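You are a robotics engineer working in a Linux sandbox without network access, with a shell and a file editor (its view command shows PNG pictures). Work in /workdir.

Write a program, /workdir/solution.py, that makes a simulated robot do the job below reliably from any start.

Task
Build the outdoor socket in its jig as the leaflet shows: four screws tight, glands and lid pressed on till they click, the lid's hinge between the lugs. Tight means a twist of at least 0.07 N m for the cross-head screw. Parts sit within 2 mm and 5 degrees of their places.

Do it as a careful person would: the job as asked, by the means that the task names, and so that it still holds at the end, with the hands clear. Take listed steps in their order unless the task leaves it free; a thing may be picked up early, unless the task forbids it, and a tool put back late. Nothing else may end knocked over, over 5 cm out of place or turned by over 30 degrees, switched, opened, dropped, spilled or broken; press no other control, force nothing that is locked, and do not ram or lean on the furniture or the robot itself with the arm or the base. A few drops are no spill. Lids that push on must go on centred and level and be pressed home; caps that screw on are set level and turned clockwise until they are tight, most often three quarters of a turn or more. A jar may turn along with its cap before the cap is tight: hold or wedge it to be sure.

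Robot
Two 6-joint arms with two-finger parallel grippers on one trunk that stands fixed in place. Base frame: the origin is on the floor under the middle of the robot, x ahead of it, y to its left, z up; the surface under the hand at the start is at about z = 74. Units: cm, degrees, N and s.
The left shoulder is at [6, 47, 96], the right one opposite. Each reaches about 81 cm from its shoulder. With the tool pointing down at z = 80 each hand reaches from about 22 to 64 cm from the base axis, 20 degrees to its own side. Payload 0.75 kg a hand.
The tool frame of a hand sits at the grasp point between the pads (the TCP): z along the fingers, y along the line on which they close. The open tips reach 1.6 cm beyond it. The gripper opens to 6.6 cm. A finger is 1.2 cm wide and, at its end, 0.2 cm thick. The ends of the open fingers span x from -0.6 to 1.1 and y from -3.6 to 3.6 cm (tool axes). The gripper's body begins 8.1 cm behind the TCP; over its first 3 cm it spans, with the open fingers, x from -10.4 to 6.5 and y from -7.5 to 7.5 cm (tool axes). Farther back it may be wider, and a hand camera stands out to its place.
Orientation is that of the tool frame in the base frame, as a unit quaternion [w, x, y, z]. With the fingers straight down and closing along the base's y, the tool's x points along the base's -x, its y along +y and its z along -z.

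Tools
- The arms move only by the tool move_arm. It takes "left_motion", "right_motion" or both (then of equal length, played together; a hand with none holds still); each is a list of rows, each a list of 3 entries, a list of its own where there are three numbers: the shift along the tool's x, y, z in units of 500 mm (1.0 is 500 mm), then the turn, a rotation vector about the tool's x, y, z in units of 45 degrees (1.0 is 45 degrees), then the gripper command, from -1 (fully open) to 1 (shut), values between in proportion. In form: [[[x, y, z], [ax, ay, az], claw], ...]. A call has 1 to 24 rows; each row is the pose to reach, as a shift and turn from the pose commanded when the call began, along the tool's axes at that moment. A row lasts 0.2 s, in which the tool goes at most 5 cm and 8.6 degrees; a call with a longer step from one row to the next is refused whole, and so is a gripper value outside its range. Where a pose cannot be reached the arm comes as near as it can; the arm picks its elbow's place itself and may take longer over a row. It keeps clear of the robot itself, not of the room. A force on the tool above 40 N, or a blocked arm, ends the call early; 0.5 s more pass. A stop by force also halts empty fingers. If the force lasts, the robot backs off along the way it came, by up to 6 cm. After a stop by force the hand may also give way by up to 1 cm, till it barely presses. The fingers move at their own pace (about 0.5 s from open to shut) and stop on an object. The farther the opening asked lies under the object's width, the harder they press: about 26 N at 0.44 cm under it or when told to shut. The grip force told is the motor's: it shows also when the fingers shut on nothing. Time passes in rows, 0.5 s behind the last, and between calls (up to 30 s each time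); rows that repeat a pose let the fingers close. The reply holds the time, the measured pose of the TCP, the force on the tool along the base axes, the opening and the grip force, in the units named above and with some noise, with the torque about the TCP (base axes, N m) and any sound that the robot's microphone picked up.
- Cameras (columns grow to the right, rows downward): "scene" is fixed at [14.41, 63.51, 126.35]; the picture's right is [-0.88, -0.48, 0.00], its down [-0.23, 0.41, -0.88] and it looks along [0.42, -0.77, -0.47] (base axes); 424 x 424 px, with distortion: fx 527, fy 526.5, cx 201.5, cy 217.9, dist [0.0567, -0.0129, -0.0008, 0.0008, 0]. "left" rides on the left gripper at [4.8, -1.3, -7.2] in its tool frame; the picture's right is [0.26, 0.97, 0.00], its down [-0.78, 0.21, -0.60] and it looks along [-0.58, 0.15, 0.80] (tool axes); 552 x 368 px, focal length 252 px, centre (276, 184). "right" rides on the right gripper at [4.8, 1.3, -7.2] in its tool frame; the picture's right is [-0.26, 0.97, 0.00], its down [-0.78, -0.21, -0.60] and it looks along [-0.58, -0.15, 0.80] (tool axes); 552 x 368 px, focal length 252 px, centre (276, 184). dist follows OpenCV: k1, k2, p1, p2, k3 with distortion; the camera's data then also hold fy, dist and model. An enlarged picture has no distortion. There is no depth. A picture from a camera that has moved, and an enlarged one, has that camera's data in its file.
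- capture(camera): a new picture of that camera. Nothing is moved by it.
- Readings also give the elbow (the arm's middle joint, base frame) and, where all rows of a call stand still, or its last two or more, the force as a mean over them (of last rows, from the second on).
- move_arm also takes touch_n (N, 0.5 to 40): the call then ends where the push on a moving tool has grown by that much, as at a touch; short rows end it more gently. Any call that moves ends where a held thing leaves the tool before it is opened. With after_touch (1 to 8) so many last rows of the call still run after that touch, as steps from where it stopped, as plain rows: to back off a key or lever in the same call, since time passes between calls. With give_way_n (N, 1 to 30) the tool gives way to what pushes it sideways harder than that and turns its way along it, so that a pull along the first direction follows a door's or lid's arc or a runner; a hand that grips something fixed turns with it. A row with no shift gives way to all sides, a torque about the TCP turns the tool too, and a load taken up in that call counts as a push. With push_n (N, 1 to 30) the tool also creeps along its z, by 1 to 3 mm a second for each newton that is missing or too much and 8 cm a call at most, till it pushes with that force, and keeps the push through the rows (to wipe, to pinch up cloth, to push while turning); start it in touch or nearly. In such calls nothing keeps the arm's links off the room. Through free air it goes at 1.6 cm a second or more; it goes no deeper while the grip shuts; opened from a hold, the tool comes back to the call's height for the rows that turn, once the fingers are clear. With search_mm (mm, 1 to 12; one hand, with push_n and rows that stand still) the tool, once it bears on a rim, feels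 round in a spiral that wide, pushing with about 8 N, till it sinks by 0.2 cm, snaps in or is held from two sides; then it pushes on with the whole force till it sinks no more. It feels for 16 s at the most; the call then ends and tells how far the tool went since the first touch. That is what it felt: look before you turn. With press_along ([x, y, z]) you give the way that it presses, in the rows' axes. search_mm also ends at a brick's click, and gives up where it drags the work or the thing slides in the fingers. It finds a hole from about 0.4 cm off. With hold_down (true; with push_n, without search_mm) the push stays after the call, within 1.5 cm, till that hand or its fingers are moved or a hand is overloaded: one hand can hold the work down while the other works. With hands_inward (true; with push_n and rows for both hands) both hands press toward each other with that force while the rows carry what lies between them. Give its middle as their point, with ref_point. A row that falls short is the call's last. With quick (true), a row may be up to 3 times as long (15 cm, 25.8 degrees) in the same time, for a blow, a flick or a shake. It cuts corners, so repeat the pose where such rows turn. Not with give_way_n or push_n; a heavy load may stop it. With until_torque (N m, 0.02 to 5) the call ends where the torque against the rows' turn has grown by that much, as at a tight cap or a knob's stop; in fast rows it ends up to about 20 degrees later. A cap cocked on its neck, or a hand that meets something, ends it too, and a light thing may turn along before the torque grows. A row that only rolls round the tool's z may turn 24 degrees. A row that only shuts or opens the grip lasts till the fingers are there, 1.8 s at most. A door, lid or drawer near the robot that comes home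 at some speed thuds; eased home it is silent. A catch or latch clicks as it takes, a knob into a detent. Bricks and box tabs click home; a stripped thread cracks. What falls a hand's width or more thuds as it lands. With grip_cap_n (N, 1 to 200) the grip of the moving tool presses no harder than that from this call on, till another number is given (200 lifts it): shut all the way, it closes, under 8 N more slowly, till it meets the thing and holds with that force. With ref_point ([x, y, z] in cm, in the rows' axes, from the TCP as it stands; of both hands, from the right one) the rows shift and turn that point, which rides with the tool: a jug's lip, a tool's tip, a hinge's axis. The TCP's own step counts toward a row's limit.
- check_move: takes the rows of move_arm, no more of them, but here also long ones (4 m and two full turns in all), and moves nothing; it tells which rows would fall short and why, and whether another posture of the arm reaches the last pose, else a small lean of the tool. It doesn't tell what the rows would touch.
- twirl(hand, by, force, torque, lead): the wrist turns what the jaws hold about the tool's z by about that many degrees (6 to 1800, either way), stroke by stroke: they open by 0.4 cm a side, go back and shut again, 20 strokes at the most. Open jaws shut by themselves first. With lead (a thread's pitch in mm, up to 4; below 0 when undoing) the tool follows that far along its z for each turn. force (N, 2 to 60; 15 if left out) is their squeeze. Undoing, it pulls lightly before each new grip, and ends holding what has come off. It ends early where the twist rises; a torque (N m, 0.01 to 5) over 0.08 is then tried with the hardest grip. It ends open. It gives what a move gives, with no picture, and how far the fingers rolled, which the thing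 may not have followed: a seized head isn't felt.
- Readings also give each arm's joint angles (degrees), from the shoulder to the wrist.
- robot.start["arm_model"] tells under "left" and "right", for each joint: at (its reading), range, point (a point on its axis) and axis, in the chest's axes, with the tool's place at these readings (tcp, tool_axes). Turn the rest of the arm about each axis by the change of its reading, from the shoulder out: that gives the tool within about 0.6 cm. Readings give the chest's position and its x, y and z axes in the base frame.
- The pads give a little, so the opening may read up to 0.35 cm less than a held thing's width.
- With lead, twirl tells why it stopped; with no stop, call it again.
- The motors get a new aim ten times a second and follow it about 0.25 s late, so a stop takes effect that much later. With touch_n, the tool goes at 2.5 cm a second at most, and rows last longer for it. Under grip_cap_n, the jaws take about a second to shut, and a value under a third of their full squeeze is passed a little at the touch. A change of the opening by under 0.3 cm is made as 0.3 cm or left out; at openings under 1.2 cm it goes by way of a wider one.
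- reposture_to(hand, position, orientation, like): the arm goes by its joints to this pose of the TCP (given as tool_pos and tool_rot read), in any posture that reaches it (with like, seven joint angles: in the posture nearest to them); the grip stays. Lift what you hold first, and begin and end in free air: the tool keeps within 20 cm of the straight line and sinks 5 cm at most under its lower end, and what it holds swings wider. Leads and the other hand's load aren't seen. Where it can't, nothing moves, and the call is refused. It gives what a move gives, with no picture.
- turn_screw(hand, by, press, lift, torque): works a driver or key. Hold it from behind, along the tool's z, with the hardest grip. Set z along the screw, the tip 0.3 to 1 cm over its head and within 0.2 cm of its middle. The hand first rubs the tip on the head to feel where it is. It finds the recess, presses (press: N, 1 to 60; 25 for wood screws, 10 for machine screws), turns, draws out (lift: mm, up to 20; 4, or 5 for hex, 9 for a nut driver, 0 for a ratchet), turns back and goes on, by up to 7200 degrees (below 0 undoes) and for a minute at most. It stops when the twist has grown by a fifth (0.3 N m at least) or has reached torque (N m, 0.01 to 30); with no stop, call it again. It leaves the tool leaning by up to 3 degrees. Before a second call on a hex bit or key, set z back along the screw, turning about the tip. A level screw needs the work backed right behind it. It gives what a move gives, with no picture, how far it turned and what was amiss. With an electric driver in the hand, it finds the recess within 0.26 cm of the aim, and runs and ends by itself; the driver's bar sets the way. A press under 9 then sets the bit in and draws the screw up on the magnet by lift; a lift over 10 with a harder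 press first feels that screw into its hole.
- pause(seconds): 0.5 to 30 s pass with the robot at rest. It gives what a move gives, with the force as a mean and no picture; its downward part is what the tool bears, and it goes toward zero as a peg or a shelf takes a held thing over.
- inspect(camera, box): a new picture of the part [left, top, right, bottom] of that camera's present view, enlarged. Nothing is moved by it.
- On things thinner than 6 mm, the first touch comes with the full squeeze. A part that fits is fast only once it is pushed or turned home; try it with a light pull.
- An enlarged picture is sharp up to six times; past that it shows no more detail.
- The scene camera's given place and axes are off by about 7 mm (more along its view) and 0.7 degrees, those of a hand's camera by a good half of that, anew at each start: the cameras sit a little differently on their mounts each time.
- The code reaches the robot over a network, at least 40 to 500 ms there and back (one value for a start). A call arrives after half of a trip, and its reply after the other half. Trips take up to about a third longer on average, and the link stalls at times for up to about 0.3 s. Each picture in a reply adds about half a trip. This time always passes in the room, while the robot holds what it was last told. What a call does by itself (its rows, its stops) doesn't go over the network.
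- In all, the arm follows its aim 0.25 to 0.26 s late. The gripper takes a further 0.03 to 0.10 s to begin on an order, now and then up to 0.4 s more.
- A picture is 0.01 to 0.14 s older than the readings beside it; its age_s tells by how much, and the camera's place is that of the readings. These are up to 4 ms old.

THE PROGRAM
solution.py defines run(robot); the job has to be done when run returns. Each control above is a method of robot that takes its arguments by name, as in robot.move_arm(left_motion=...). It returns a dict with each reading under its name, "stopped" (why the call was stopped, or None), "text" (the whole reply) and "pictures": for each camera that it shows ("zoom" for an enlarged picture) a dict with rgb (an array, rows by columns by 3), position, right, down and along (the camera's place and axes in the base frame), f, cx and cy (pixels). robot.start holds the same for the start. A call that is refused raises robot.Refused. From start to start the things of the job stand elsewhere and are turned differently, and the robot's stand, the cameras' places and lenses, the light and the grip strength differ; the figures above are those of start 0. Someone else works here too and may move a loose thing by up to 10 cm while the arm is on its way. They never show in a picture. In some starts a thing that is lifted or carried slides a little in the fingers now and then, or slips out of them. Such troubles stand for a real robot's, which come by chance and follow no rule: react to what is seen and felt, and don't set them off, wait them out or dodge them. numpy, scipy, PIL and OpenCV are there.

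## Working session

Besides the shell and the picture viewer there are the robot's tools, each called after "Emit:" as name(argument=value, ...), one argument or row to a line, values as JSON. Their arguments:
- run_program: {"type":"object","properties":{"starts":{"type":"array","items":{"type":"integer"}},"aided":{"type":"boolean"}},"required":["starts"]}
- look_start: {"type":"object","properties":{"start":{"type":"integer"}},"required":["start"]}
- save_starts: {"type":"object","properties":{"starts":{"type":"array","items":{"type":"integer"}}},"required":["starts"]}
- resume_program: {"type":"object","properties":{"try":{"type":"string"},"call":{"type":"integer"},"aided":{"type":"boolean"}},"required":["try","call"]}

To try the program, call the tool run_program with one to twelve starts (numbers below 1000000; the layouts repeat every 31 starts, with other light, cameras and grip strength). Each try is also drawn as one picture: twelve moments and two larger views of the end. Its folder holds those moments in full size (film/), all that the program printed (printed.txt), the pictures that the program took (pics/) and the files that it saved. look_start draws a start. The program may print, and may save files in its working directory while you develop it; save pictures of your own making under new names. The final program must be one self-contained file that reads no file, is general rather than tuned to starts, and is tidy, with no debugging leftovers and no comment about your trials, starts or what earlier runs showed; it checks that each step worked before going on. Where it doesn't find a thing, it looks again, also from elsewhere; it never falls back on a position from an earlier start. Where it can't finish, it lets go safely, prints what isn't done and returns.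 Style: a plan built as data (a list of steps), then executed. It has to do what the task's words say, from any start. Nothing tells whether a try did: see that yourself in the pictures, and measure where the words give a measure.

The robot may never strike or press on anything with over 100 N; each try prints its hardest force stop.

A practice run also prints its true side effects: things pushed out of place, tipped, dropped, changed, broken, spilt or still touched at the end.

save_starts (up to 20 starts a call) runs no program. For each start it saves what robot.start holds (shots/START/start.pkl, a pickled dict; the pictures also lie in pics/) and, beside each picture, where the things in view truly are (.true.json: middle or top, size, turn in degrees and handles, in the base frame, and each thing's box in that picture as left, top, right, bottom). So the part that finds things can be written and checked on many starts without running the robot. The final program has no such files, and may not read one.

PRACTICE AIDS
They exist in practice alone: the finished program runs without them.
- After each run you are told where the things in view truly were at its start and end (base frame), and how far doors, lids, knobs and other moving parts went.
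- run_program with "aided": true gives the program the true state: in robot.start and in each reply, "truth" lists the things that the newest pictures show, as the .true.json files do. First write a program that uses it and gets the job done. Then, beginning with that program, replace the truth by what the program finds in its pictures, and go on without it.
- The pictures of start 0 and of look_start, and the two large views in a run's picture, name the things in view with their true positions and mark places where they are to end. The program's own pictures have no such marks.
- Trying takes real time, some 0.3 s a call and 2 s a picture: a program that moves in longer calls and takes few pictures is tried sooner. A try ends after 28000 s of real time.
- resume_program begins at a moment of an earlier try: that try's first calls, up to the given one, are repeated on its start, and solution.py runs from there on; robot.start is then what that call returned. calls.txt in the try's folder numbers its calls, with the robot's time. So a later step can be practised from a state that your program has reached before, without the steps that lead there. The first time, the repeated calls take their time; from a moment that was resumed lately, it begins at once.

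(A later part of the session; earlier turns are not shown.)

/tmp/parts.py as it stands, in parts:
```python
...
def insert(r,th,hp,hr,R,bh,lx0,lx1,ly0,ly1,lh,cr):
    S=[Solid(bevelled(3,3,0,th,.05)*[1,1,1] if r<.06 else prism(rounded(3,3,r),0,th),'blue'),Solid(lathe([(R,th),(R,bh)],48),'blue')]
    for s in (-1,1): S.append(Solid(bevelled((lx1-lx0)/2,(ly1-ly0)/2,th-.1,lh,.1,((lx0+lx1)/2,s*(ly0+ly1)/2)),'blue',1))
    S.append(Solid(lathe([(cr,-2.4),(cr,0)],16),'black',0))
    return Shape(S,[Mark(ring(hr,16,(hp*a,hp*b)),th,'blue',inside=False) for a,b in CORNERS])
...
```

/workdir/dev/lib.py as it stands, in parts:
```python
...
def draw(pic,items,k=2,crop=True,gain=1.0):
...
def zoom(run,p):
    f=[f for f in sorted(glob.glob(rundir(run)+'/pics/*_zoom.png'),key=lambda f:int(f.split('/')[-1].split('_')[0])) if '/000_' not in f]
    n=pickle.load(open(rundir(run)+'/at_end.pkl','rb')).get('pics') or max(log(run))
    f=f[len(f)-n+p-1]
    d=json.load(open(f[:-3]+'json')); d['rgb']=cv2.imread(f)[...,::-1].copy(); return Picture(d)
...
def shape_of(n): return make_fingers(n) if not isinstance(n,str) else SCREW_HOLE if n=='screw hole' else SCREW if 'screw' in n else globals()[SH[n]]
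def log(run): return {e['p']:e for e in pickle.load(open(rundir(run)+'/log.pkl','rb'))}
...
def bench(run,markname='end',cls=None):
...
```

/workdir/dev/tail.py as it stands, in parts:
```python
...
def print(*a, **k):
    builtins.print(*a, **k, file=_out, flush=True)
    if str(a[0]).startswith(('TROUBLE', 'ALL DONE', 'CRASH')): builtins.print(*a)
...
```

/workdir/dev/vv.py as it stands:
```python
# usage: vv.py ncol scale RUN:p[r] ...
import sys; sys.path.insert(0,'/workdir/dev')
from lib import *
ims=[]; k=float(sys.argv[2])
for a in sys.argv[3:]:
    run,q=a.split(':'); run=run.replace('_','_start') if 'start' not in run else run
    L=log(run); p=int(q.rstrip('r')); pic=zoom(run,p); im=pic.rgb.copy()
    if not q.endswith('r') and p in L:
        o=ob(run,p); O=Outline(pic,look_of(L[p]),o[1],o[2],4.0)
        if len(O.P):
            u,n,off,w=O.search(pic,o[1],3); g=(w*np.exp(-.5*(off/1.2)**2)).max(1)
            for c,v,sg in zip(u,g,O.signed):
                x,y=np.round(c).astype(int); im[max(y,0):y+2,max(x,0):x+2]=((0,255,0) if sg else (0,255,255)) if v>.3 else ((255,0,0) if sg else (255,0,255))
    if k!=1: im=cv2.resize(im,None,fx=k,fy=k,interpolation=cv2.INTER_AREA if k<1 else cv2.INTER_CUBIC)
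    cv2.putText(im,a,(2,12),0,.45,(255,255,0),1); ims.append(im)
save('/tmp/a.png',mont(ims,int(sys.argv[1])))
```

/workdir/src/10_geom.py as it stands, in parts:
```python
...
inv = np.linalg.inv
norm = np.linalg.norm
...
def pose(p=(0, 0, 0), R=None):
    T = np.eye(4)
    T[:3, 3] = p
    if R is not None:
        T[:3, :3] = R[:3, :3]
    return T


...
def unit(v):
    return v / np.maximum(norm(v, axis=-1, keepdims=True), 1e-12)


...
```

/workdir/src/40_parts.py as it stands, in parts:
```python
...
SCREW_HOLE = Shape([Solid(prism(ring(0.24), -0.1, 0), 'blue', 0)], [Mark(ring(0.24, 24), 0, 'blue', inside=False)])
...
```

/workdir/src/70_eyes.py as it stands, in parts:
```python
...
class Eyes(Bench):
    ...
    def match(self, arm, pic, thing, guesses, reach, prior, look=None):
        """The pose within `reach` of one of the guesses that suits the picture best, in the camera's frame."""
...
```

```bash
cd /workdir && export OMP_NUM_THREADS=1 OPENBLAS_NUM_THREADS=1 && python3 dev/scr.py 086_340 9 | cut -c1-130 | head -60;  python3 dev/scr.py 086_337 9 | cut -c1-130 | grep -v "sees screw" | head -30
```

```text
STEP 9 stand screw 1 in its hole
[453] plan ('screw 1', (False,), 'right', 15, ([ 0. , -0. , -0.4]), 'n', ([ 53.  , -12.48]), -90, ([ 0.07,  0.25, -0.97]), True)
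  [458 p126] r sees screw 1 0.92 n150 reach 0. TRUE [39.8, -25.1, 75.2] tilt 0 est 0
  [460 p127] r sees screw 1 0.87 n167 reach 0. TRUE [39.8, -25.1, 75.2] tilt 0 est 0
  [462 p128] r sees screw 1 0.89 n175 reach 0. TRUE [39.8, -25.1, 75.2] tilt 0 est 0
  [469 p129] r sees screw 1 0.98 n227 reach 0. TRUE [40.0, -25.0, 78.4] tilt 2 est 2
[469] pick (True, 0.78, ([-0.05,  0.03, -0.1 , -1.91,  1.35,  0.05]))
  [474 p132] r sees screw 1 0.93 n228 reach 0. TRUE [52.3, -12.9, 83.0] tilt 1 est 0
  [482 p134] r sees screw 1 0.92 n230 reach 0. TRUE [52.8, -12.8, 82.3] tilt 0 est 0
  [490 p136] r sees screw 1 0.92 n228 reach 0. TRUE [52.8, -12.5, 82.3] tilt 0 est 0
  [496 p138] r sees screw 1 0.89 n229 reach 0. TRUE [53.0, -12.6, 82.5] tilt 0 est 0
   feel left 0.82 short 1.07 [0.14 0.06 1.07] [-2.  -1.2  3.5]
   wriggle [-0.19  0.05 -0.01] [-0.29 -0.03  0.  ] [-0.05 -0.06  0.4 ] [2.2 0.4 5.5]
  swing 0.77 n170 ev 71 tilt 6 p 140 TRUE [53.0, -12.5, 82.5] tilt 5 
  [509 p141] r sees screw 1 0.78 n232 reach 0. TRUE [53.0, -12.5, 82.5] tilt 5 est 6
  [510 p142] r sees screw 1 0.77 n234 reach 0. TRUE [53.0, -12.5, 82.5] tilt 5 est 6
  [514 p144] r sees screw 1 0.87 n233 reach 0. TRUE [53.0, -12.5, 82.3] tilt 0 est 0
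   feel left 0.98 short 1.14 [ 0.04 -0.    1.14] [-1.7 -1.4  2.7]
   wriggle [-0.19  0.05  0.  ] [-0.26 -0.18  0.  ] [-0.18  0.02  0.43] [4.4 2.3 1.5]
  swing 0.82 n164 ev 78 tilt 1 p 146 TRUE [53.0, -12.5, 82.9] tilt 0 
  [525 p147] r sees screw 1 0.82 n232 reach 0. TRUE [53.1, -12.5, 82.9] tilt 0 est 1
  [526 p148] r sees screw 1 0.83 n232 reach 0. TRUE [53.1, -12.5, 82.9] tilt 0 est 1
  [534 p150] r sees screw 1 0.78 n232 reach 0. TRUE [53.2, -12.2, 82.9] tilt 0 est 1
  [542 p152] r sees screw 1 0.81 n236 reach 0. TRUE [52.8, -12.5, 82.1] tilt 1 est 1
  [545 p154] r sees screw 1 0.82 n236 reach 0. TRUE [53.0, -12.5, 82.2] tilt 1 est 0
   feel left 1.17 short 1.18 [-0.02 -0.05  1.18] [-1.1 -1.   2.2]
   wriggle [-0.19  0.06 -0.  ] [-0.09  0.    0.  ] [-0.07  0.1   0.44] [1.3 0.  6.7]
  swing 0.80 n161 ev 72 tilt 0 p 156 TRUE [52.9, -12.4, 82.8] tilt 1 
  [556 p157] r sees screw 1 0.83 n234 reach 0. TRUE [52.9, -12.4, 82.8] tilt 1 est 0
  [557 p158] r sees screw 1 0.83 n234 reach 0. TRUE [52.9, -12.4, 82.8] tilt 1 est 0
  [565 p160] r sees screw 1 0.83 n234 reach 0. TRUE [53.0, -12.7, 82.3] tilt 1 est 0
  [573 p162] r sees screw 1 0.83 n233 reach 0. TRUE [52.7, -12.7, 82.2] tilt 1 est 0
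  [581 p164] r sees screw 1 0.71 n229 reach 0. TRUE [53.3, -12.6, 82.6] tilt 2 est 3
  [586 p166] r sees screw 1 0.77 n234 reach 0. TRUE [53.0, -12.6, 82.3] tilt 1 est 0
   feel left 0.74 short 1.15 [0.08 0.07 1.15] [-1.9 -1.4  3.6]
   wriggle [-0.19  0.06  0.  ] [-0.38  0.04  0.  ] [-0.13  0.25  0.42] [5.3 2.7 0.9]
  swing 0.66 n143 ev 44 tilt 4 p 168 TRUE [53.2, -12.6, 82.9] tilt 0 
  [599 p169] r sees screw 1 0.75 n234 reach 0. TRUE [53.2, -12.6, 82.9] tilt 0 est 1
  [600 p170] r sees screw 1 0.74 n233 reach 0. TRUE [53.2, -12.6, 82.9] tilt 0 est 1
  [608 p172] r sees screw 1 0.76 n233 reach 0. TRUE [52.8, -12.4, 82.2] tilt 1 est 0
   feel left 0.62 short 1.14 [0.17 0.06 1.14] [-0.4 -0.7  5.8]
   wriggle [-0.19  0.06 -0.  ] [-0.23 -0.19  0.  ] [-0.28  0.02  0.46] [4.7 3.  0.4]
  swing 0.68 n146 ev 49 tilt 4 p 174 TRUE [53.0, -12.4, 83.1] tilt 0 
  [621 p175] r sees screw 1 0.75 n242 reach 0. TRUE [53.0, -12.4, 83.1] tilt 0 est 2
  [622 p176] r sees screw 1 0.75 n235 reach 0. TRUE [53.0, -12.4, 83.1] tilt 0 est 1
  [630 p178] r sees screw 1 0.73 n237 reach 0. TRUE [52.8, -12.6, 82.3] tilt 1 est 0
  [638 p180] r sees screw 1 0.74 n237 reach 0. TRUE [52.9, -13.0, 82.6] tilt 1 est 0
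  [642 p182] r sees screw 1 0.74 n236 reach 0. TRUE [52.8, -12.9, 82.2] tilt 1 est 0
   feel left 0.91 short 1.22 [0.09 0.03 1.22] [2.2 1.6 7.3]
   wriggle [-0.  0.  0.] [-0.04 -0.09  0.  ] [-0.16 -0.02 -0.02] [-0.4  0.8  0.3]
   feel left 0.20 short 0.64 [-0.14 -0.04  0.64] [-1.7 -1.2  3.3]
   wriggle [-0.12 -0.08  0.  ] [-0.17 -0.18  0.  ] [-0.08 -0.03  0.59] [4.9 5.5 1.6]
TROUBLE in 9 stand screw 1 in its hole : screw 1 does not go into its hole
  [666 p184] r sees screw 1 0.97 n241 reach 0. TRUE [39.9, -24.8, 78.8] tilt 5 est 6
  [671 p187] r sees screw 1 0.90 n231 reach 0. TRUE [52.6, -12.5, 83.1] tilt 1 est 1
  [679 p189] r sees screw 1 0.92 n233 reach 0. TRUE [52.6, -12.7, 82.3] tilt 1 est 0
  [687 p191] r sees screw 1 0.91 n230 reach 0. TRUE [52.7, -12.7, 82.3] tilt 0 est 0
  [695 p193] r sees screw 1 0.91 n232 reach 0. TRUE [52.8, -12.7, 82.6] tilt 0 est 0
   feel left 0.72 short 1.16 [0.17 0.1  1.16] [-1.  -0.9  4.4]
   wriggle [ 0.19 -0.06  0.  ] [-0.16 -0.12  0.  ] [-0.07 -0.06 -0.05] [-3.5 -1.9  1.9]
STEP 9 stand screw 1 in its hole
[539] plan ('screw 1', (False,), 'right', 29, ([-0. ,  0. , -0.4]), 'n', ([52.75, -2.03]), -75, ([ 0.42,  0.24, -0.87]), True)
[552] pick (True, 0.74, ([-0.04,  0.23, -0.23, -0.82, -0.25, -0.08]))
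  [562] STOPPED stopped in row 4 (right hand): the held thing left the tool; the commanded pose is now the measured one
TROUBLE in 9 stand screw 1 in its hole : the screw 1 slipped out of the fingers
[600] plan ('screw 1', (False,), 'left', 38, ([-0.28,  0.09, -0.87]), 'n', ([35.49, -5.15]), 165, ([ 0.61, -0.08, -0.79]), False)
   feel left -0.29 short 0.04 [ 0.05 -0.12  0.04] [-3.1  1.8  3.5]
[625] pick (False, 3.2, None)
[637] plan None
[637] plan None
[651] clearing (([63.39,  1.09, 74.55]), ([59.84,  8.65, 74.4 ]))
[810] plan ('screw 1', (), 'left', 52, ([-0.12,  0.06, -0.68]), 'n', ([32.49,  0.85]), 150, ([-0.2 , -0.76, -0.62]), False)
   feel left -0.65 short -0.07 [ 0.39 -0.07 -0.07] [-2.8 -0.4  3.6]
[846] plan ('screw 1', (False,), 'left', 52, ([-0.12,  0.06, -0.68]), 'n', ([32.49,  0.85]), 150, ([-0.2 , -0.76, -0.62]), False)
   feel left -0.49 short 0.04 [ 0.14 -0.18  0.04] [-0.  -0.4  3.2]
[869] pick (True, 0.78, ([ 0.06,  0.05,  0.23, -0.44,  0.11,  0.83]))
   feel left -0.64 short 0.10 [ 0.33 -0.45  0.1 ] [-0.5  0.9  4.9]
[891] plan ('screw 1', (False,), 'left', 52, ([ 0. ,  0. , -0.4]), 'n', ([52.75, -2.03]), 22, ([ 0.1 , -0.78, -0.62]), True)
   feel left -0.00 short 0.11 [ 0.01 -0.18  0.11] [-1.4  2.6  5.1]
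[906] pick (True, 0.78, ([-0.03, -0.11,  0.15, -0.08,  0.39,  0.62]))
  swing 0.89 n135 ev 72 tilt 4 p 256 TRUE [52.8, -2.8, 83.5] tilt 3 
   feel left 0.09 short 0.56 [-0.03 -0.08  0.56] [-2.4  3.2  3.7]
   wriggle [-0.12  0.08  0.  ] [-0.05  0.04  0.  ] [-0.08  0.13  0.22] [ 4.1 -2.7 -0.4]
  swing 0.68 n143 ev 47 tilt 12 p 262 TRUE [52.6, -2.6, 81.1] tilt 1 
  misfit screw 1 [ 0.03  0.01 -0.02 -1.27 -1.27 -0.05]
```

```bash
cd /workdir && export OMP_NUM_THREADS=1 OPENBLAS_NUM_THREADS=1 && sed -n '/^STEP 9/,/^STEP 10/p' runs/086_start340/dev.txt | grep "hole\|line up\|sees jig\|chi" | cut -c1-140 | sed -n '1,22p;56,75p'; python3 dev/vv.py 3 0.75 086_340:131 086_340:133 086_340:139 086_340:145 086_340:186 086_340:194
```

```text
STEP 9 stand screw 1 in its hole
    chi 1.0 [ 0.    0.    0.04  0.   -0.5   0.  ] [0.02 0.02 0.03 0.38 0.3  0.3 ] [-0.3  0.2 -0.5  0.6 -0.6 -4.  -0.2  0.2 -0.2]
  [472 p130] r sees jig 0.85 n702 reach 0.3 d [ 0.03 -0.01 -0.04] [ 0.2 -0.1 -0.2]
    chi 1.2 [-0.03  0.01  0.04 -0.18  0.08  0.16] [0.01 0.03 0.02 0.26 0.1  0.11] [-0.3  0.2 -0.5  0.6 -0.6 -4.  -0.2  0.1 -0.2]
  [473 p131] r sees screw hole 0.87 n58 reach 0.3 d [0.15 0.03 0.12] [ 0.1 -0.1 -0. ]
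  [475 p133] r sees screw hole 0.84 n57 reach 0.1 d [-0.01 -0.03  0.05] [ 0.  -0.2 -0. ]
  line up [-0.51 -0.25  0.79] [-0.5 -0.1  0.1]
  [483 p135] r sees screw hole 0.00 n0 reach 0.2 d [0.02 0.01 0.01] [ 0.1 -0.1 -0. ]
  line up [-0.1  -0.17 -0.1 ] [-0.1 -0.2  0.1]
  [491 p137] r sees screw hole 0.00 n0 reach 0.2 d [-0.18 -0.08 -0.09] [-0.6  0.9  0.3]
  line up [-0.11  0.07 -0.05] [0.2 0.  0.3]
  [497 p139] r sees screw hole 0.00 n0 reach 0.2 d [-0.2  -0.08 -0.09] [-0.6  1.   0.4]
  line up [0.03 0.05 0.07] [ 0.1 -0.3 -0.1]
  [511 p143] r sees screw hole 0.00 n0 reach 0.2 d [-0.19 -0.09 -0.1 ] [-0.6  1.   0.4]
  line up [0.08 0.1  0.12] [ 4.5 -3.3  0.3]
  [515 p145] r sees screw hole 0.00 n0 reach 0.2 d [0.09 0.15 0.09] [ 0.9 -0.5 -0.1]
  line up [ 0.01  0.   -0.02] [ 0.3 -0.2 -0.2]
  [527 p149] r sees screw hole 0.00 n0 reach 0.2 d [-0.23 -0.11 -0.09] [-0.7  1.1  0.4]
  line up [0.08 0.   0.52] [ 0.9 -0.5  0.8]
  [535 p151] r sees screw hole 0.00 n0 reach 0.2 d [-0.21 -0.12 -0.09] [-0.7  1.   0.3]
  line up [0.22 0.21 0.56] [ 0.7 -0.7 -0. ]
  [543 p153] r sees screw hole 0.00 n0 reach 0.2 d [-0.2  -0.11 -0.09] [-0.7  1.1  0.3]
  [688 p192] r sees screw hole 0.96 n49 reach 0.2 d [ 0.01 -0.02 -0.  ] [-0.  0.  0.]
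  line up [-0.    0.11 -0.05] [ 0.4 -0.2 -0. ]
  [696 p194] r sees screw hole 0.92 n54 reach 0.2 d [-0.02 -0.02  0.03] [-0. -0. -0.]
  line up [0.06 0.01 0.22] [ 0.3 -0.4 -0.2]
  [721 p198] r sees screw hole 0.88 n56 reach 0.2 d [-0.01  0.02  0.05] [-0.  -0.1 -0. ]
  line up [0.06 0.06 0.19] [-0.6 -0.1  0.2]
  [729 p200] r sees screw hole 0.80 n33 reach 0.2 d [0.02 0.04 0.04] [ 0. -0.  0.]
  line up [-0.27 -0.06 -0.18] [-0.1  0.3  0.1]
  [736 p202] r sees screw hole 0.00 n0 reach 0.2 d [0.03 0.1  0.06] [ 0.  -0.1 -0. ]
  line up [-0.02 -0.04 -0.1 ] [-0.3  0.2  0. ]
  [758 p206] r sees screw hole 0.93 n66 reach 0.2 d [-0.02 -0.    0.06] [ 0.  -0.1 -0. ]
  line up [-0.01 -0.11  0.56] [ 1.  -0.6  0.4]
  [766 p208] r sees screw hole 0.88 n55 reach 0.3 d [ 0.04 -0.06 -0.01] [0. 0. 0.]
  line up [-0.01 -0.    0.17] [ 0.2 -0.1  0. ]
  [789 p212] r sees screw hole 0.91 n52 reach 0.3 d [-0.05  0.02  0.01] [ 0. -0.  0.]
  line up [0.02 0.14 0.16] [-1.7  0.2 -0.1]
  [797 p214] r sees screw hole 0.89 n46 reach 0.3 d [0.04 0.05 0.06] [-0.  0. -0.]
  line up [-0.    0.02  0.2 ] [ 0.4  0.  -0. ]
  [821 p218] r sees screw hole 0.00 n0 reach 0.3 d [-0.14 -0.1  -0.09] [-0.7  0.7  0.2]
  line up [-0.05 -0.45 -0.  ] [ 0.9 -1.5  0.3]
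```

View /tmp/a.png

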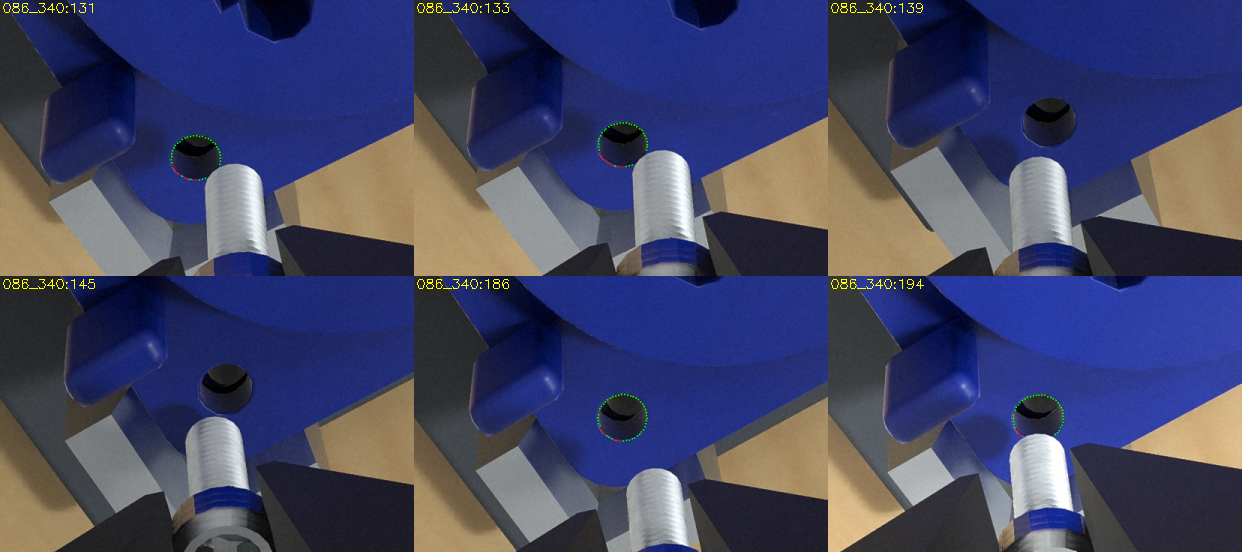

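```bash
cd /workdir && export OMP_NUM_THREADS=1 OPENBLAS_NUM_THREADS=1 && for r in runs/086_*; do echo -n "$(grep -c 'screw hole 0.00 n0' $r/dev.txt)/$(grep -c 'sees screw hole' $r/dev.txt) "; done; echo; for r in runs/082_* runs/080_*; do echo -n "$(grep -c 'screw hole 0.00 n0' $r/dev.txt)/$(grep -c 'sees screw hole' $r/dev.txt) "; done; echo; sed -n 88,144p src/20_shape.py; sed -n 60,232p src/30_vision.py
```

```text
2/16 1/15 3/19 6/16 4/17 0/19 4/16 4/20 16/53 1/18 0/13 14/26 
3/16 4/20 3/13 4/17 1/14 1/17 0/16 4/23 2/18 0/3 0/15 9/43 3/20 5/16 4/15 0/13 5/14 4/18 0/15 1/14 0/14 4/16 8/28 1/15 
        self.a = apply(frame, at_height(outline, z))
        self.b = np.roll(self.a, -1, 0)
        self.up = frame[:3, 2]
        self.out = unit(np.cross(self.b - self.a, self.up))
        self.material, self.depth, self.inside = MATERIAL[material], depth, inside

    def moved(self, T):
        mark, R = copy.copy(self), T[:3, :3].T
        mark.a, mark.b, mark.up, mark.out = apply(T, self.a), apply(T, self.b), self.up @ R, self.out @ R
        return mark

    def edges(self, eye):
        """Ends of the edges, the direction away from the material, and how far each is sunk."""
        sight = unit(eye - self.a)
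        rise = sight @ self.up
        far_wall = (np.sum(sight * self.out, 1) < 0) * self.depth
        keep = rise > 0.3
        if self.depth:
            centre = self.a.mean(0)
            shift = (sight / np.maximum(rise, 0.1)[:, None] - self.up) * self.depth
            moved = self.a + np.where(far_wall[:, None] > 0, shift, -shift)
            keep &= norm(moved - centre, axis=1) < norm(self.a - centre, axis=1)
        out = self.out if self.inside else -self.out
        return self.a[keep], self.b[keep], out[keep], far_wall[keep]


class Shape:
    """Convex solids and marks in one frame."""

    def __init__(self, solids, marks=()):
        self.solids, self.marks = list(solids), list(marks)
        self.points = np.vstack([s.points for s in self.solids])
        self.low, self.high = self.points.min(0), self.points.max(0)
        self.centre = (self.low + self.high) / 2
        self.planes = np.vstack([s.planes for s in self.solids]).astype(np.float32)
        self.first = np.cumsum([0] + [len(s.planes) for s in self.solids])[:-1]
        self.materials = np.array([s.material for s in self.solids])
        for s in self.solids:
            for one, two in (s.faces, s.faces[::-1]):
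                s.sharp &= self.distance((s.a + s.b) / 2 + 0.03 * one[:, :3] - 0.02 * two[:, :3]) > 0

    def cast(self, eye, rays):
        """For each ray eye + t * ray: the first t at which it hits, and the material there."""
        height = self.planes[:, :3] @ eye.astype(np.float32) + self.planes[:, 3]
        rate = self.planes[:, :3] @ rays.T.astype(np.float32)
        rate[rate == 0] = 1e-9
        t = -height[:, None] / rate
        enter = np.maximum.reduceat(np.where(rate < 0, t, -np.inf), self.first)
        leave = np.minimum.reduceat(np.where(rate > 0, t, np.inf), self.first)
        enter[(enter >= leave) | (enter < 0)] = np.inf
        return enter.min(0), self.materials[enter.argmin(0)]

    def distance(self, points):
        """How far outside the points are (a lower bound near corners; below 0 inside)."""
        height = self.planes[:, :3] @ points.T.astype(np.float32) + self.planes[:, 3:]
        return np.maximum.reduceat(height, self.first).min(0)


class Outline:
    """The edges that a shape at pose T (camera frame) shows among other shapes."""

    def __init__(self, pic, shape, T, others=(), spacing=4.0):
        eye = inv(T)[:3, 3]
        rows = [np.zeros((0, 14))]
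        for piece in shape.solids + shape.marks:
            a, b, out, extra = piece.edges(eye)
            if len(a):
                sunk = extra[:, None] * piece.up if isinstance(piece, Mark) else np.zeros_like(a)
                kind = np.full(len(a), 2) if isinstance(piece, Mark) else extra
                rows.append(np.c_[a, b, out, sunk, kind, np.full(len(a), piece.material)])
        rows = np.vstack(rows)
        top, i = along_edges(pic, T, rows[:, 0:3], rows[:, 3:6], spacing)
        seen = pic.holds(pic.pixels(apply(T, top)))
        top, rows = top[seen], rows[i[seen]]
        self.P, self.D = top - rows[:, 9:12], unit(rows[:, 3:6] - rows[:, 0:3])
        kind, material = rows[:, 12].astype(int), rows[:, 13].astype(int)
        u, n = self.project(pic, T)
        outward = pic.pixels(apply(T, self.P + 0.01 * rows[:, 6:9])) - u
        self.D[np.sum(outward * n, 1) < 0] *= -1
        n = self.project(pic, T)[1]
        C = apply(T, top)
        u, z, count = pic.pixels(C), C[:, 2], len(C)
        scene = [(shape, T)] + list(others)
        depth, met, owner = cast(scene, pic.rays(np.vstack([u - 1.2 * n, u + 1.2 * n])))
        d_in, d_out, m_in, m_out = depth[:count], depth[count:], met[:count], met[count:]
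        slack = 0.03 + 5 * z / pic.f
        grazed = (owner[:count] == 0) & (kind == 0) & (m_in == material)
        free = np.minimum(d_in + 3 * grazed, d_out) > z - slack
        own = (d_in < z + 6 * slack) & (owner[:count] == 0)
        m_in = np.where(kind == 2, material, m_in)
        differs = (m_in != m_out) | (kind == 2)
        mine = (m_in <= m_out) | (kind == 2)
        known = differs & ~(np.isinf(d_out) & pic.off_bench(u) & (kind != 2))
        self.look = np.where(mine[:, None], LOOK[m_in], -LOOK[m_out]) * known[:, None]
        keep = free & ((kind == 2) | own & (differs | (kind == 1) | (d_out > z + 0.25 + slack)))
        dark = (MATERIAL['black'], MATERIAL['slate'])
        keep &= ~(np.isin(m_in, dark) & np.isin(m_out, dark) & (kind != 2))
        keep &= ~((kind == 1) & (m_in != material))
        if others:
            wide = cast(others, pic.rays(np.vstack([u - 5 * n, u + 5 * n])))[0].reshape(2, -1)
            keep &= wide.min(0) > z - 0.6
        self.P, self.D, self.look = self.P[keep], self.D[keep], self.look[keep]
        self.signed = self.look.any(1)

    def project(self, pic, T):
        """Pixels of the points, and the edges' outward normals there."""
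        u = pic.pixels(apply(T, self.P))
        t = unit(pic.pixels(apply(T, self.P + 0.01 * self.D)) - u)
        return u, np.c_[t[:, 1], -t[:, 0]]

    def slopes(self, pic, T, pivot):
        """How far each point moves along its normal per cm and per degree about the pivot."""
        _, n = self.project(pic, T)
        C = apply(T, self.P)
        g = np.c_[n, -np.sum(n * C[:, :2], 1) / C[:, 2]] * (pic.f / C[:, 2:])
        g = g @ T[:3, :3]
        return np.c_[g, np.radians(np.cross(self.P - pivot, g))]

    def search(self, pic, T, reach):
        """Edges of the picture across each point: their offsets and how well they suit."""
        u, n = self.project(pic, T)
        s = np.arange(-reach - 3, reach + 4)
        t = np.c_[-n[:, 1], n[:, 0]]
        line = u[:, None] + s[:, None] * n[:, None]
        c = sum(pic.colours(line + k * t[:, None]) for k in (-1.5, 0, 1.5)) / 3
        step = np.log(c[:, :-4] + 10) - np.log(c[:, 4:] + 10)
        slope = c[:, 1:-3] - c[:, 3:-1]
        plain = np.where(self.signed[:, None], 0.25, 0.6) * norm(step, axis=2) / 1.7
        suits = np.einsum('nsk,nk->ns', step, self.look)
        suits = np.where(self.signed[:, None], np.maximum(suits, plain * 0.6), plain)
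        g = norm(slope, axis=2)
        left, mid, right = g[:, :-2], g[:, 1:-1], g[:, 2:]
        peak = (mid >= left) & (mid > right)
        offset = s[3:-3] + np.where(peak, 0.5 * (left - right) / np.minimum(left - 2 * mid + right, -1e-6), 0)
        suits = suits[:, 1:-1] ** 2
        return u, n, offset, peak * suits / (suits + 0.15 ** 2) * pic.holds(line[:, 3:-3], 1)


class Fit:
    """A pose in the camera's frame, with the share of the outline that the picture bears out.

    `evidence` counts the points that are borne out beyond chance; `merit` is that against the thing's size.
    """

    def __init__(self, T, score=0.0, count=0, info=None, evidence=-np.inf):
        self.T, self.score, self.count, self.evidence = T, score, count, evidence
        self.shown, self.merit = 1.0, -np.inf
        self.info = np.zeros((6, 6)) if info is None else info


def spread(across, along, tilt, yaw, up=Z):
    """Prior weights for a pose that is known to so many cm and degrees across and along its own direction `up`."""
    axis = np.outer(up, up)
    return (np.kron(np.diag([across ** -2.0, tilt ** -2.0]), np.eye(3) - axis) +
            np.kron(np.diag([along ** -2.0, yaw ** -2.0]), axis))


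def blur(covariance):
    """By how many cm a pose with that covariance is uncertain."""
    return math.sqrt(np.linalg.eigvalsh(covariance[:3, :3])[-1])


def refine(pic, shape, T, others=(), prior=None, mean=None, widths=(5, 2.5, 1.2, 0.8), spacing=4.0):
    """Moves a pose till the shape's outline lies on the picture's edges."""
    prior = spread(1, 1, 5, 8) if prior is None else prior
    mean = T if mean is None else mean
    fit = Fit(T)
    haze = np.hypot(0.4, 0.008 * pic.f / max(apply(T, shape.centre)[2], 3))
    for width in widths:
        outline = Outline(pic, shape, T, others, spacing)
        if len(outline.P) < 8:
            return Fit(T)
        trust = 60 / (60 + len(outline.P) * spacing / 4) / (haze + 0.3 * width) ** 2
        for _ in range(2):
            _, _, offset, weight = outline.search(pic, T, int(2.5 * width + 2))
            J = outline.slopes(pic, T, np.zeros(3))
            away, d = untwist(inv(mean) @ T), np.zeros(6)
            for _ in range(6):
                near = weight * np.exp(-0.5 * ((offset - (J @ d)[:, None]) / width) ** 2)
                total = near.sum(1)
                w = trust * total / (total + 0.25)
                aim = np.sum(near * offset, 1) / np.maximum(total, 1e-9)
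                info = (J.T * w) @ J
                d = np.linalg.solve(info + prior, (J.T * w) @ aim - prior @ away)
            T = T @ twist(d)
        share, borne = np.where(outline.signed, 1.0, 0.3), np.minimum(near.max(1) * 1.3, 1)
        fit = Fit(T, float(borne @ share / share.sum()), len(J), info, np.sum(borne - 0.35))
    return fit


def sweep(pic, shape, guesses, reach, others=(), grain=2.0, keep=1):
    """Slides each guessed pose across the picture, shrunk by `grain`, by up to `reach` pixels.

    Gives the best ones, each as it looks there and as it was turned in the guess.
    """
    small = cv2.resize(pic.smooth, None, fx=1 / grain, fy=1 / grain, interpolation=cv2.INTER_AREA)
    small = cv2.GaussianBlur(np.log(small + 10), (0, 0), 0.8)
    gx, gy = (cv2.Sobel(small, cv2.CV_32F, *d) / 3 for d in ((1, 0), (0, 1)))
    k = int(np.ceil(reach / grain))
    maps, found = {}, []

    def response(look, sector):
        if (look, sector) not in maps:
            a = sector * np.pi / 8
            g = -(gx * np.cos(a) + gy * np.sin(a)), gx * np.sin(a) - gy * np.cos(a)
            across, along = (v @ np.float32(look) if any(look) else norm(v, axis=2) * 0.35 for v in g)
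            v = np.maximum(across - 0.8 * np.abs(along), 0) ** 2
            maps[look, sector] = np.pad(v / (v + 0.12 ** 2), k + 1)
        return maps[look, sector]

    for T in guesses:
        outline = Outline(pic, shape, T, others, 3.0 * grain)
        if len(outline.P) < 8:
            continue
        u, n = outline.project(pic, T)
        u = np.clip((u + 0.5) / grain, 0, np.array(small.shape[1::-1]) - 1).astype(int) + 1
        sectors = np.round(np.arctan2(n[:, 1], n[:, 0]) * 8 / np.pi).astype(int) % 16
        share = np.where(outline.signed, 1.0, 0.3)
        total = np.zeros((2 * k + 1, 2 * k + 1), np.float32)
        for (i, j), look, sector, w in zip(u, outline.look.tolist(), sectors, share):
            total += w * response(tuple(look), sector)[j:j + 2 * k + 1, i:i + 2 * k + 1]
        centre = apply(T, shape.centre)
        for _ in range(math.ceil(keep / len(guesses))):
            j, i = np.unravel_index(total.argmax(), total.shape)
            ray = pic.rays(pic.pixels(centre) + np.array([i - k, j - k]) * grain)
            slid = pose(R=swing(centre, ray)) @ T
            found.append((total[j, i] / (share.sum() + 5), slid, pose(slid[:3, 3], T)))
            total[max(j - 5, 0):j + 6, max(i - 5, 0):i + 6] = 0
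    return [f[1:] for f in sorted(found, key=lambda f: -f[0])[:keep]]
```

```bash
cd /workdir && export OMP_NUM_THREADS=1 OPENBLAS_NUM_THREADS=1 && cat dev/lib.py | head -60; grep -n "def match" -A22 dev/tail.py
```

```text
import glob,sys
sys.path.insert(0,'/workdir/dev')
from u import save,mont,load,truth
import pickle,json,time
import os
for _f in sorted(glob.glob('/workdir/src/*.py')):
    if os.path.basename(_f)<os.environ.get('UPTO','89'): exec(compile(open(_f).read(),_f,'exec'))
np.set_printoptions(suppress=True,linewidth=200,precision=3)
def picfile(run,i):
    f=glob.glob(f'/workdir/runs/{run:03d}_*/pics/{i:03d}_*.png')[0]
    d=json.load(open(f[:-3]+'json')); d['rgb']=cv2.imread(f)[...,::-1].copy(); return Picture(d)
def draw(pic,items,k=2,crop=True,gain=1.0):
    im=cv2.resize(np.clip(pic.rgb*float(gain),0,255).astype(np.uint8),None,fx=k,fy=k,interpolation=cv2.INTER_CUBIC); us=[]
    for i,(sh,T) in enumerate(items):
        o=Outline(pic,sh,T,[x for j,x in enumerate(items) if j!=i],3.0)
        if not len(o.P): continue
        u,n,off,w=o.search(pic,T,3); g=(w*np.exp(-.5*(off/1.)**2)).max(1)
        if i==0: us=u
        for p,q,sg in zip(u,g,o.signed):
            c=((0,255,0) if sg else (0,255,255)) if q>.3 else ((255,0,0) if sg else (255,0,255))
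            x,y=np.round((p+.5)*k-.5).astype(int); im[max(y,0):y+2,max(x,0):x+2]=c
    if crop and len(us):
        a=np.maximum((us.min(0)-15)*k,0).astype(int); b=((us.max(0)+15)*k).astype(int); im=im[a[1]:b[1],a[0]:b[0]]
    return im
def tune(make,par,free,obs,iters=6,widths=(3,1.5,1),step=0.01,verbose=True,prior=None):
    "obs: list of [pic,T,others]; refines poses and the shape's parameters together"
    for it in range(iters):
        wd=widths[min(it*len(widths)//iters,len(widths)-1)]
        sh=make(**par); H=np.eye(len(free))/0.3**2; b=np.zeros(len(free))
        shp=[make(**{**par,k:par[k]+step}) for k in free]; sc=[]
        from scipy.spatial import cKDTree
        for ob in obs:
            pic=ob[0]; f=refine(pic,sh,ob[1],ob[2],widths=(wd,),prior=prior); ob[1]=T=f.T; sc.append(f.score)
            o=Outline(pic,sh,T,ob[2],2.0); u,n,off,w=o.search(pic,T,int(2.5*wd+2))
            near=w*np.exp(-.5*(off/wd)**2); tot=near.sum(1); r=(near*off).sum(1)/np.maximum(tot,1e-9); W=tot/(tot+.25)
            J=o.slopes(pic,T,np.zeros(3)); K=[]
            for s2 in shp:
                o2=Outline(pic,s2,T,ob[2],2.0); u2,n2=o2.project(pic,T)
                dd,ii=cKDTree(np.c_[u2,n2*6]).query(np.c_[u,n*6])
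                K.append(np.where(dd<2.5,np.sum((u2[ii]-u)*unit(n+n2[ii]),1)/step,0))
            K=np.array(K).T; A=(J.T*W)@J+(np.eye(6)*1e-3 if prior is None else prior); B=(J.T*W)@K; Ai=inv(A)
            H+=(K.T*W)@K-B.T@Ai@B; b+=(K.T*W)@r-B.T@Ai@((J.T*W)@r)
        d=np.linalg.solve(H,b)
        for k,x in zip(free,d): par[k]+=float(np.clip(x,-.15,.15))
    if verbose: print({k:round(v,3) for k,v in par.items()},'\n sd',np.sqrt(np.diag(inv(H))),'\n scores',np.round(sc,2))
    return par
def rectify(pic,T,o,a,b,ra,rb,ppc=40,gain=1.,grid=1.):
    "plane o+a*s+b*t in the frame T (camera frame); s to the right, t upward"
    s=np.arange(ra[0],ra[1],1/ppc); t=np.arange(rb[1],rb[0],-1/ppc); S,Tt=np.meshgrid(s,t)
    u=pic.pixels(apply(T,np.array(o)+S[...,None]*np.array(a)+Tt[...,None]*np.array(b))).astype(np.float32)
    im=np.clip(cv2.remap(pic.rgb,u[...,0],u[...,1],cv2.INTER_CUBIC)*float(gain),0,255).astype(np.uint8)
    for x in np.arange(np.ceil(ra[0]/grid)*grid,ra[1],grid):
        i=int(round((x-ra[0])*ppc)); im[::4,min(i,im.shape[1]-1)]=(255,0,0) if abs(x)<1e-6 else (0,255,0); cv2.putText(im,f'{x:g}',(i+1,10),0,.35,(255,255,0))
    for y in np.arange(np.ceil(rb[0]/grid)*grid,rb[1],grid):
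        j=int(round((rb[1]-y)*ppc)); im[min(j,im.shape[0]-1),::4]=(255,0,0) if abs(y)<1e-6 else (0,255,0); cv2.putText(im,f'{y:g}',(0,j-1),0,.35,(255,255,0))
    return im
def rundir(run): return sorted(glob.glob(f'/workdir/runs/{run}*'),key=len)[0]
def zoom(run,p):
    f=[f for f in sorted(glob.glob(rundir(run)+'/pics/*_zoom.png'),key=lambda f:int(f.split('/')[-1].split('_')[0])) if '/000_' not in f]
    n=pickle.load(open(rundir(run)+'/at_end.pkl','rb')).get('pics') or max(log(run))
```

```bash
cd /workdir && export OMP_NUM_THREADS=1 OPENBLAS_NUM_THREADS=1 && sed -n 60,100p dev/lib.py; grep -n "match" -A12 dev/tail.py | head -50
```

```text
    n=pickle.load(open(rundir(run)+'/at_end.pkl','rb')).get('pics') or max(log(run))
    f=f[len(f)-n+p-1]
    d=json.load(open(f[:-3]+'json')); d['rgb']=cv2.imread(f)[...,::-1].copy(); return Picture(d)
SH={'jig':'JIG','stand':'STAND','electric driver':'DRIVER','box':'BOX','insert':'INSERT','lid':'LID','gasket':'GASKET','terminal strip':'STRIP','right gland':'GLAND','left gland':'GLAND','tool block':'BLOCK','hole in the tool block':'BORE','gasket rest':'REST'}
def shape_of(n): return make_fingers(n) if not isinstance(n,str) else SCREW_HOLE if n=='screw hole' else SCREW if 'screw' in n else globals()[SH[n]]
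def log(run): return {e['p']:e for e in pickle.load(open(rundir(run)+'/log.pkl','rb'))}
def ob(run,p):
    e=log(run)[p]; return [zoom(run,p),e['T'],[(shape_of(n),T) for n,T in e['others']]]
class Rb: pass
def bench(run,markname='end',cls=None):
    d=pickle.load(open(rundir(run)+'/at_%s.pkl'%markname,'rb')); r=Rb(); r.start=d['start']; r.n=0
    for v in r.start['pictures'].values(): v['rgb']=np.zeros((368,552,3),np.uint8)
    b=(cls or Job)(r)
    for a,s in zip(b.arms,d['arms']):
        a.__dict__.update(s); a.held=None if s['held'] is None else b.things[s['held']]
    for t,s in zip(b.things,d['things']):
        t.__dict__.update(s); t.hold([(b.things[i],T) for i,T in s['holds']])
    return b
def stand_at(b,e):
    arm=getattr(b,e['side']); arm.errors,arm.covariance,arm.q,arm.camera=e['errors'].copy(),e['P'],e['q'],e['camera']
    arm.reading=arm.links(arm.q)[0]; return arm

def look_of(e):
    sh=shape_of(e['name']); H=e.get('holds',[])
    return Shape(sh.solids+[s.moved(T) for n,T in H for s in shape_of(n).solids],sh.marks+[s.moved(T) for n,T in H for s in shape_of(n).marks])
def why(b,part,poses,seated,arms=None,show=25):
    rows=[]
    for arm in arms or b.arms:
      for T in poses:
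        for g in part.grips:
            drop,lift,op=(g.drop,part.lift,g.loose) if seated else (0,3.,g.opening)
            q=arm.solve(T@pose(Z*drop)@g.T,np.array([0,0,0,0,60,0]),spare=2)
            if q is None: continue
            ab=arm.solve(T@pose(Z*lift)@g.T,q,spare=2)
            B=b.balls(arm,q,op,False); gaps={t.name:round(float(b.room(B,[t],False)),2) for t in b.placed(part)}; gaps['table']=round(float(b.room(B,[],False)),2)
            k=min(gaps,key=gaps.get)
            if gaps[k]>=gaps['table']: k='table/back'
            rows.append((min(gaps.values()),arm.side[0],g.lean,'F' if g.flipped else 'n',(T@g.T)[:3,2].round(2),(T@g.T)[:3,1].round(2),k,q.round(0),None if ab is None else round(np.abs(ab-q).max())))
    for r in sorted(rows,key=lambda r:-r[0])[:show]: print(*r)
30:_match = Eyes.match
31-def _m(self, arm, pic, thing, guesses, reach, prior, look=None):
32:    fit = _match(self, arm, pic, thing, guesses, reach, prior, look)
33-    if pic.f > arm.lens.f * 1.001 or len(guesses) < 4:
34-        W = arm.T @ arm.camera @ fit.T; g = min(guesses, key=lambda g: norm(rotvec(inv(g) @ W)))
35-        print('  [%d p%d] %s sees %s %.2f n%d reach %.1f d' % (self.robot.n, self.robot.pics, arm.side[0], thing.name, fit.score, fit.count, reach), (W - g)[:3, 3], rotvec(W @ inv(g)).round(1))
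36-        names = {id(t.shape): t.name for t in self.things}
37-        LOG.append(dict(n=self.robot.n, p=self.robot.pics, side=arm.side, name=thing.name, holds=[(h.name, T) for h, T in thing.holds], T=fit.T, score=fit.score, guesses=guesses, reach=reach, prior=prior,
38-                        others=[(names.get(id(s), round(arm.width, 2)), T) for s, T in self.around(arm, thing, guesses[0])],
39-                        cam=arm.T @ arm.camera, camera=arm.camera, q=arm.q, truth=self.robot.truth, errors=arm.errors.copy(), P=arm.covariance, info=fit.info, count=fit.count, evidence=fit.evidence))
40-    return fit
41:Eyes.match = _m
42-def traced(cls, name, show):
43-    f = getattr(cls, name)
44-    def g(self, *a, **k):
45-        r = f(self, *a, **k); print('[%d] %s' % (self.robot.n, name), show(self, r, *a, **k)); return r
46-    setattr(cls, name, g)
47-traced(Driving, 'clearing', lambda s, r, a, p: (p.T[:3, 3], r))
48-traced(Hands, 'plan', lambda s, r, p, *a: r and (p.name, a[:1], r[0].side, round(math.degrees(math.acos(min(1, -(r[2] @ r[1].T)[2, 2])))), apply(r[1].T, TIP), 'F' if r[1].flipped else 'n', r[2][:2, 3], round(yaw_of(r[2])), (r[2] @ r[1].T)[:3, 2], r[3]))
49-traced(Hands, 'pick', lambda s, r, arm, p, g: (r, arm.width, None if not r else untwist(g.T @ arm.grip)))
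50-traced(Arm, 'jaws', lambda s, r, o, *a: (o, s.width))
51-traced(Arm, 'settle', lambda s, r, T, *a, **k: (s.off(T), rotvec(s.T @ inv(T))))
52-SET = []
53-_follow = Arm.follow
```

```bash
cd /workdir && export OMP_NUM_THREADS=1 OPENBLAS_NUM_THREADS=1 && cat > /tmp/t.py <<'E'
import sys,re; sys.path.insert(0,'/workdir/dev')
from lib import *
import collections
class A: pass
res=collections.defaultdict(list); ims=[]
for run in sorted(glob.glob('/workdir/runs/086_*')):
    run=run.split('/')[-1]; L=log(run); b=bench(run,'s9')
    for p,e in L.items():
        if e['name']!='screw hole': continue
        pic=zoom(run,p); a=A(); a.T=e['cam']; a.camera=np.eye(4)
        sight=unit((inv(e['cam'])@e['guesses'][0])[:3,3])
        others=[(shape_of(n),T if not isinstance(n,str) or (n.startswith('screw') and norm((e['cam']@T-e['guesses'][0])[:2,3])<2.5) else pose(sight*0.5)@T) for n,T in e['others']]
        b.around=lambda *x: others
        f=b.match(a,pic,b.hole,e['guesses'],e['reach'],e['prior'])
        ok0=e['score']>=0.55 and e['count']>=35; ok1=f.score>=0.55 and f.count>=35
        def pl(T):
            W=e['cam']@T; eye=e['cam'][:3,3]; return (eye+(W[:3,3]-eye)*(e['guesses'][0][2,3]-eye[2])/(W[2,3]-eye[2]))[:2]
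        res[ok0,ok1].append(norm(pl(f.T)-(pl(e['T']) if ok0 else e['guesses'][0][:2,3])))
        if not ok0 and (not ok1 or len(ims)%2==0 or 1) :
            im=draw(pic,[(SCREW_HOLE,f.T)]+others,1,False); cv2.putText(im,'%s:%d %.2f n%d'%(run[-3:],p,f.score,f.count),(5,30),0,1,(255,255,0),2); ims.append((ok1,im))
for k,v in res.items(): print(k,len(v),np.round(np.percentile(v,[50,90,100]),3))
sel=[im for ok,im in ims if not ok][:12]+[im for ok,im in ims if ok][::5][:12]
sel=[cv2.resize(im,None,fx=.42,fy=.42,interpolation=cv2.INTER_AREA) for im in sel]
while len(sel)%6: sel.append(sel[0]*0)
cv2.imwrite('/tmp/a.png',np.vstack([np.hstack(sel[i:i+6]) for i in range(0,len(sel),6)])[...,::-1])
E
python3 /tmp/t.py
```

```text
(False, False) 79 [0.053 0.137 0.514]
(True, True) 135 [0.    0.    0.003]
(False, True) 34 [0.206 0.277 0.3  ]
```

View /tmp/a.png

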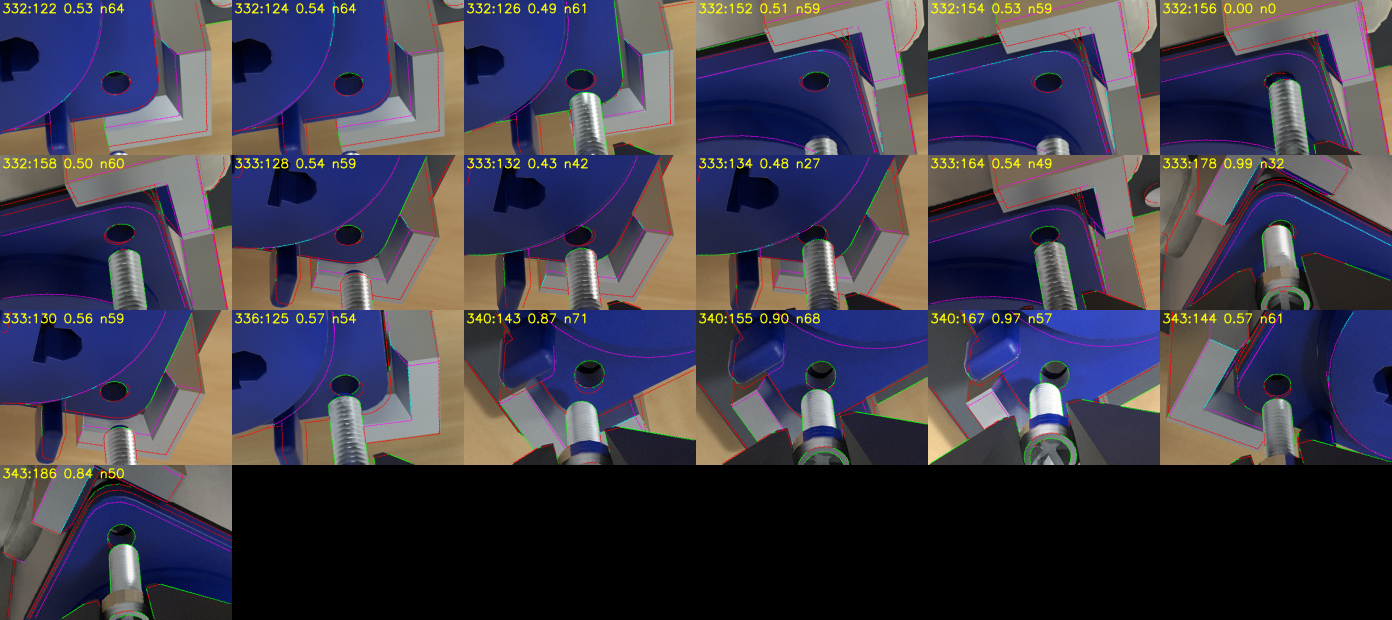

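```bash
cd /workdir && export OMP_NUM_THREADS=1 OPENBLAS_NUM_THREADS=1 && cat > /tmp/t.py <<'E'
import sys,re; sys.path.insert(0,'/workdir/dev')
from lib import *
import collections
class A: pass
rows=[]
for run in sorted(glob.glob('/workdir/runs/086_*')+glob.glob('/workdir/runs/082_*')):
    run=run.split('/')[-1]; L=log(run)
    try: b=bench(run,'s9')
    except Exception: continue
    for p,e in L.items():
        if e['name']!='screw hole' or L.get(p-1,{}).get('name')!='jig' or L[p-1]['score']<0.6: continue
        pic=zoom(run,p); a=A(); a.T=e['cam']; a.camera=np.eye(4)
        sight=unit((inv(e['cam'])@e['guesses'][0])[:3,3])
        others=[(shape_of(n),T if not isinstance(n,str) or (n.startswith('screw') and norm((e['cam']@T-e['guesses'][0])[:2,3])<2.5) else pose(sight*0.5)@T) for n,T in e['others']]
        b.around=lambda *x: others
        f=b.match(a,pic,b.hole,e['guesses'],e['reach'],e['prior'])
        W=e['cam']@f.T; eye=e['cam'][:3,3]; d=(eye+(W[:3,3]-eye)*(e['guesses'][0][2,3]-eye[2])/(W[2,3]-eye[2])-e['guesses'][0][:3,3])[:2]
        u=unit((W[:3,3]-eye)[:2]); rows.append((f.score,f.count,d@u,d@(-u[1],u[0])))
r=np.array(rows)
for lo,hi in ((0,.3),(.3,.42),(.42,.5),(.5,.55),(.55,.7),(.7,1.1)):
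    s=r[(r[:,0]>=lo)&(r[:,0]<hi)]
    if len(s): print(lo,hi,len(s),s[:,2:].mean(0),s[:,2:].std(0),np.abs(s[:,2:]).max(0))
E
python3 /tmp/t.py
```

```text
0.42 0.5 12 [0.005 0.013] [0.033 0.03 ] [0.074 0.056]
0.5 0.55 18 [ 0.005 -0.002] [0.04  0.037] [0.08  0.106]
0.55 0.7 14 [0.038 0.005] [0.123 0.029] [0.443 0.055]
0.7 1.1 44 [ 0.011 -0.021] [0.038 0.039] [0.168 0.119]
```

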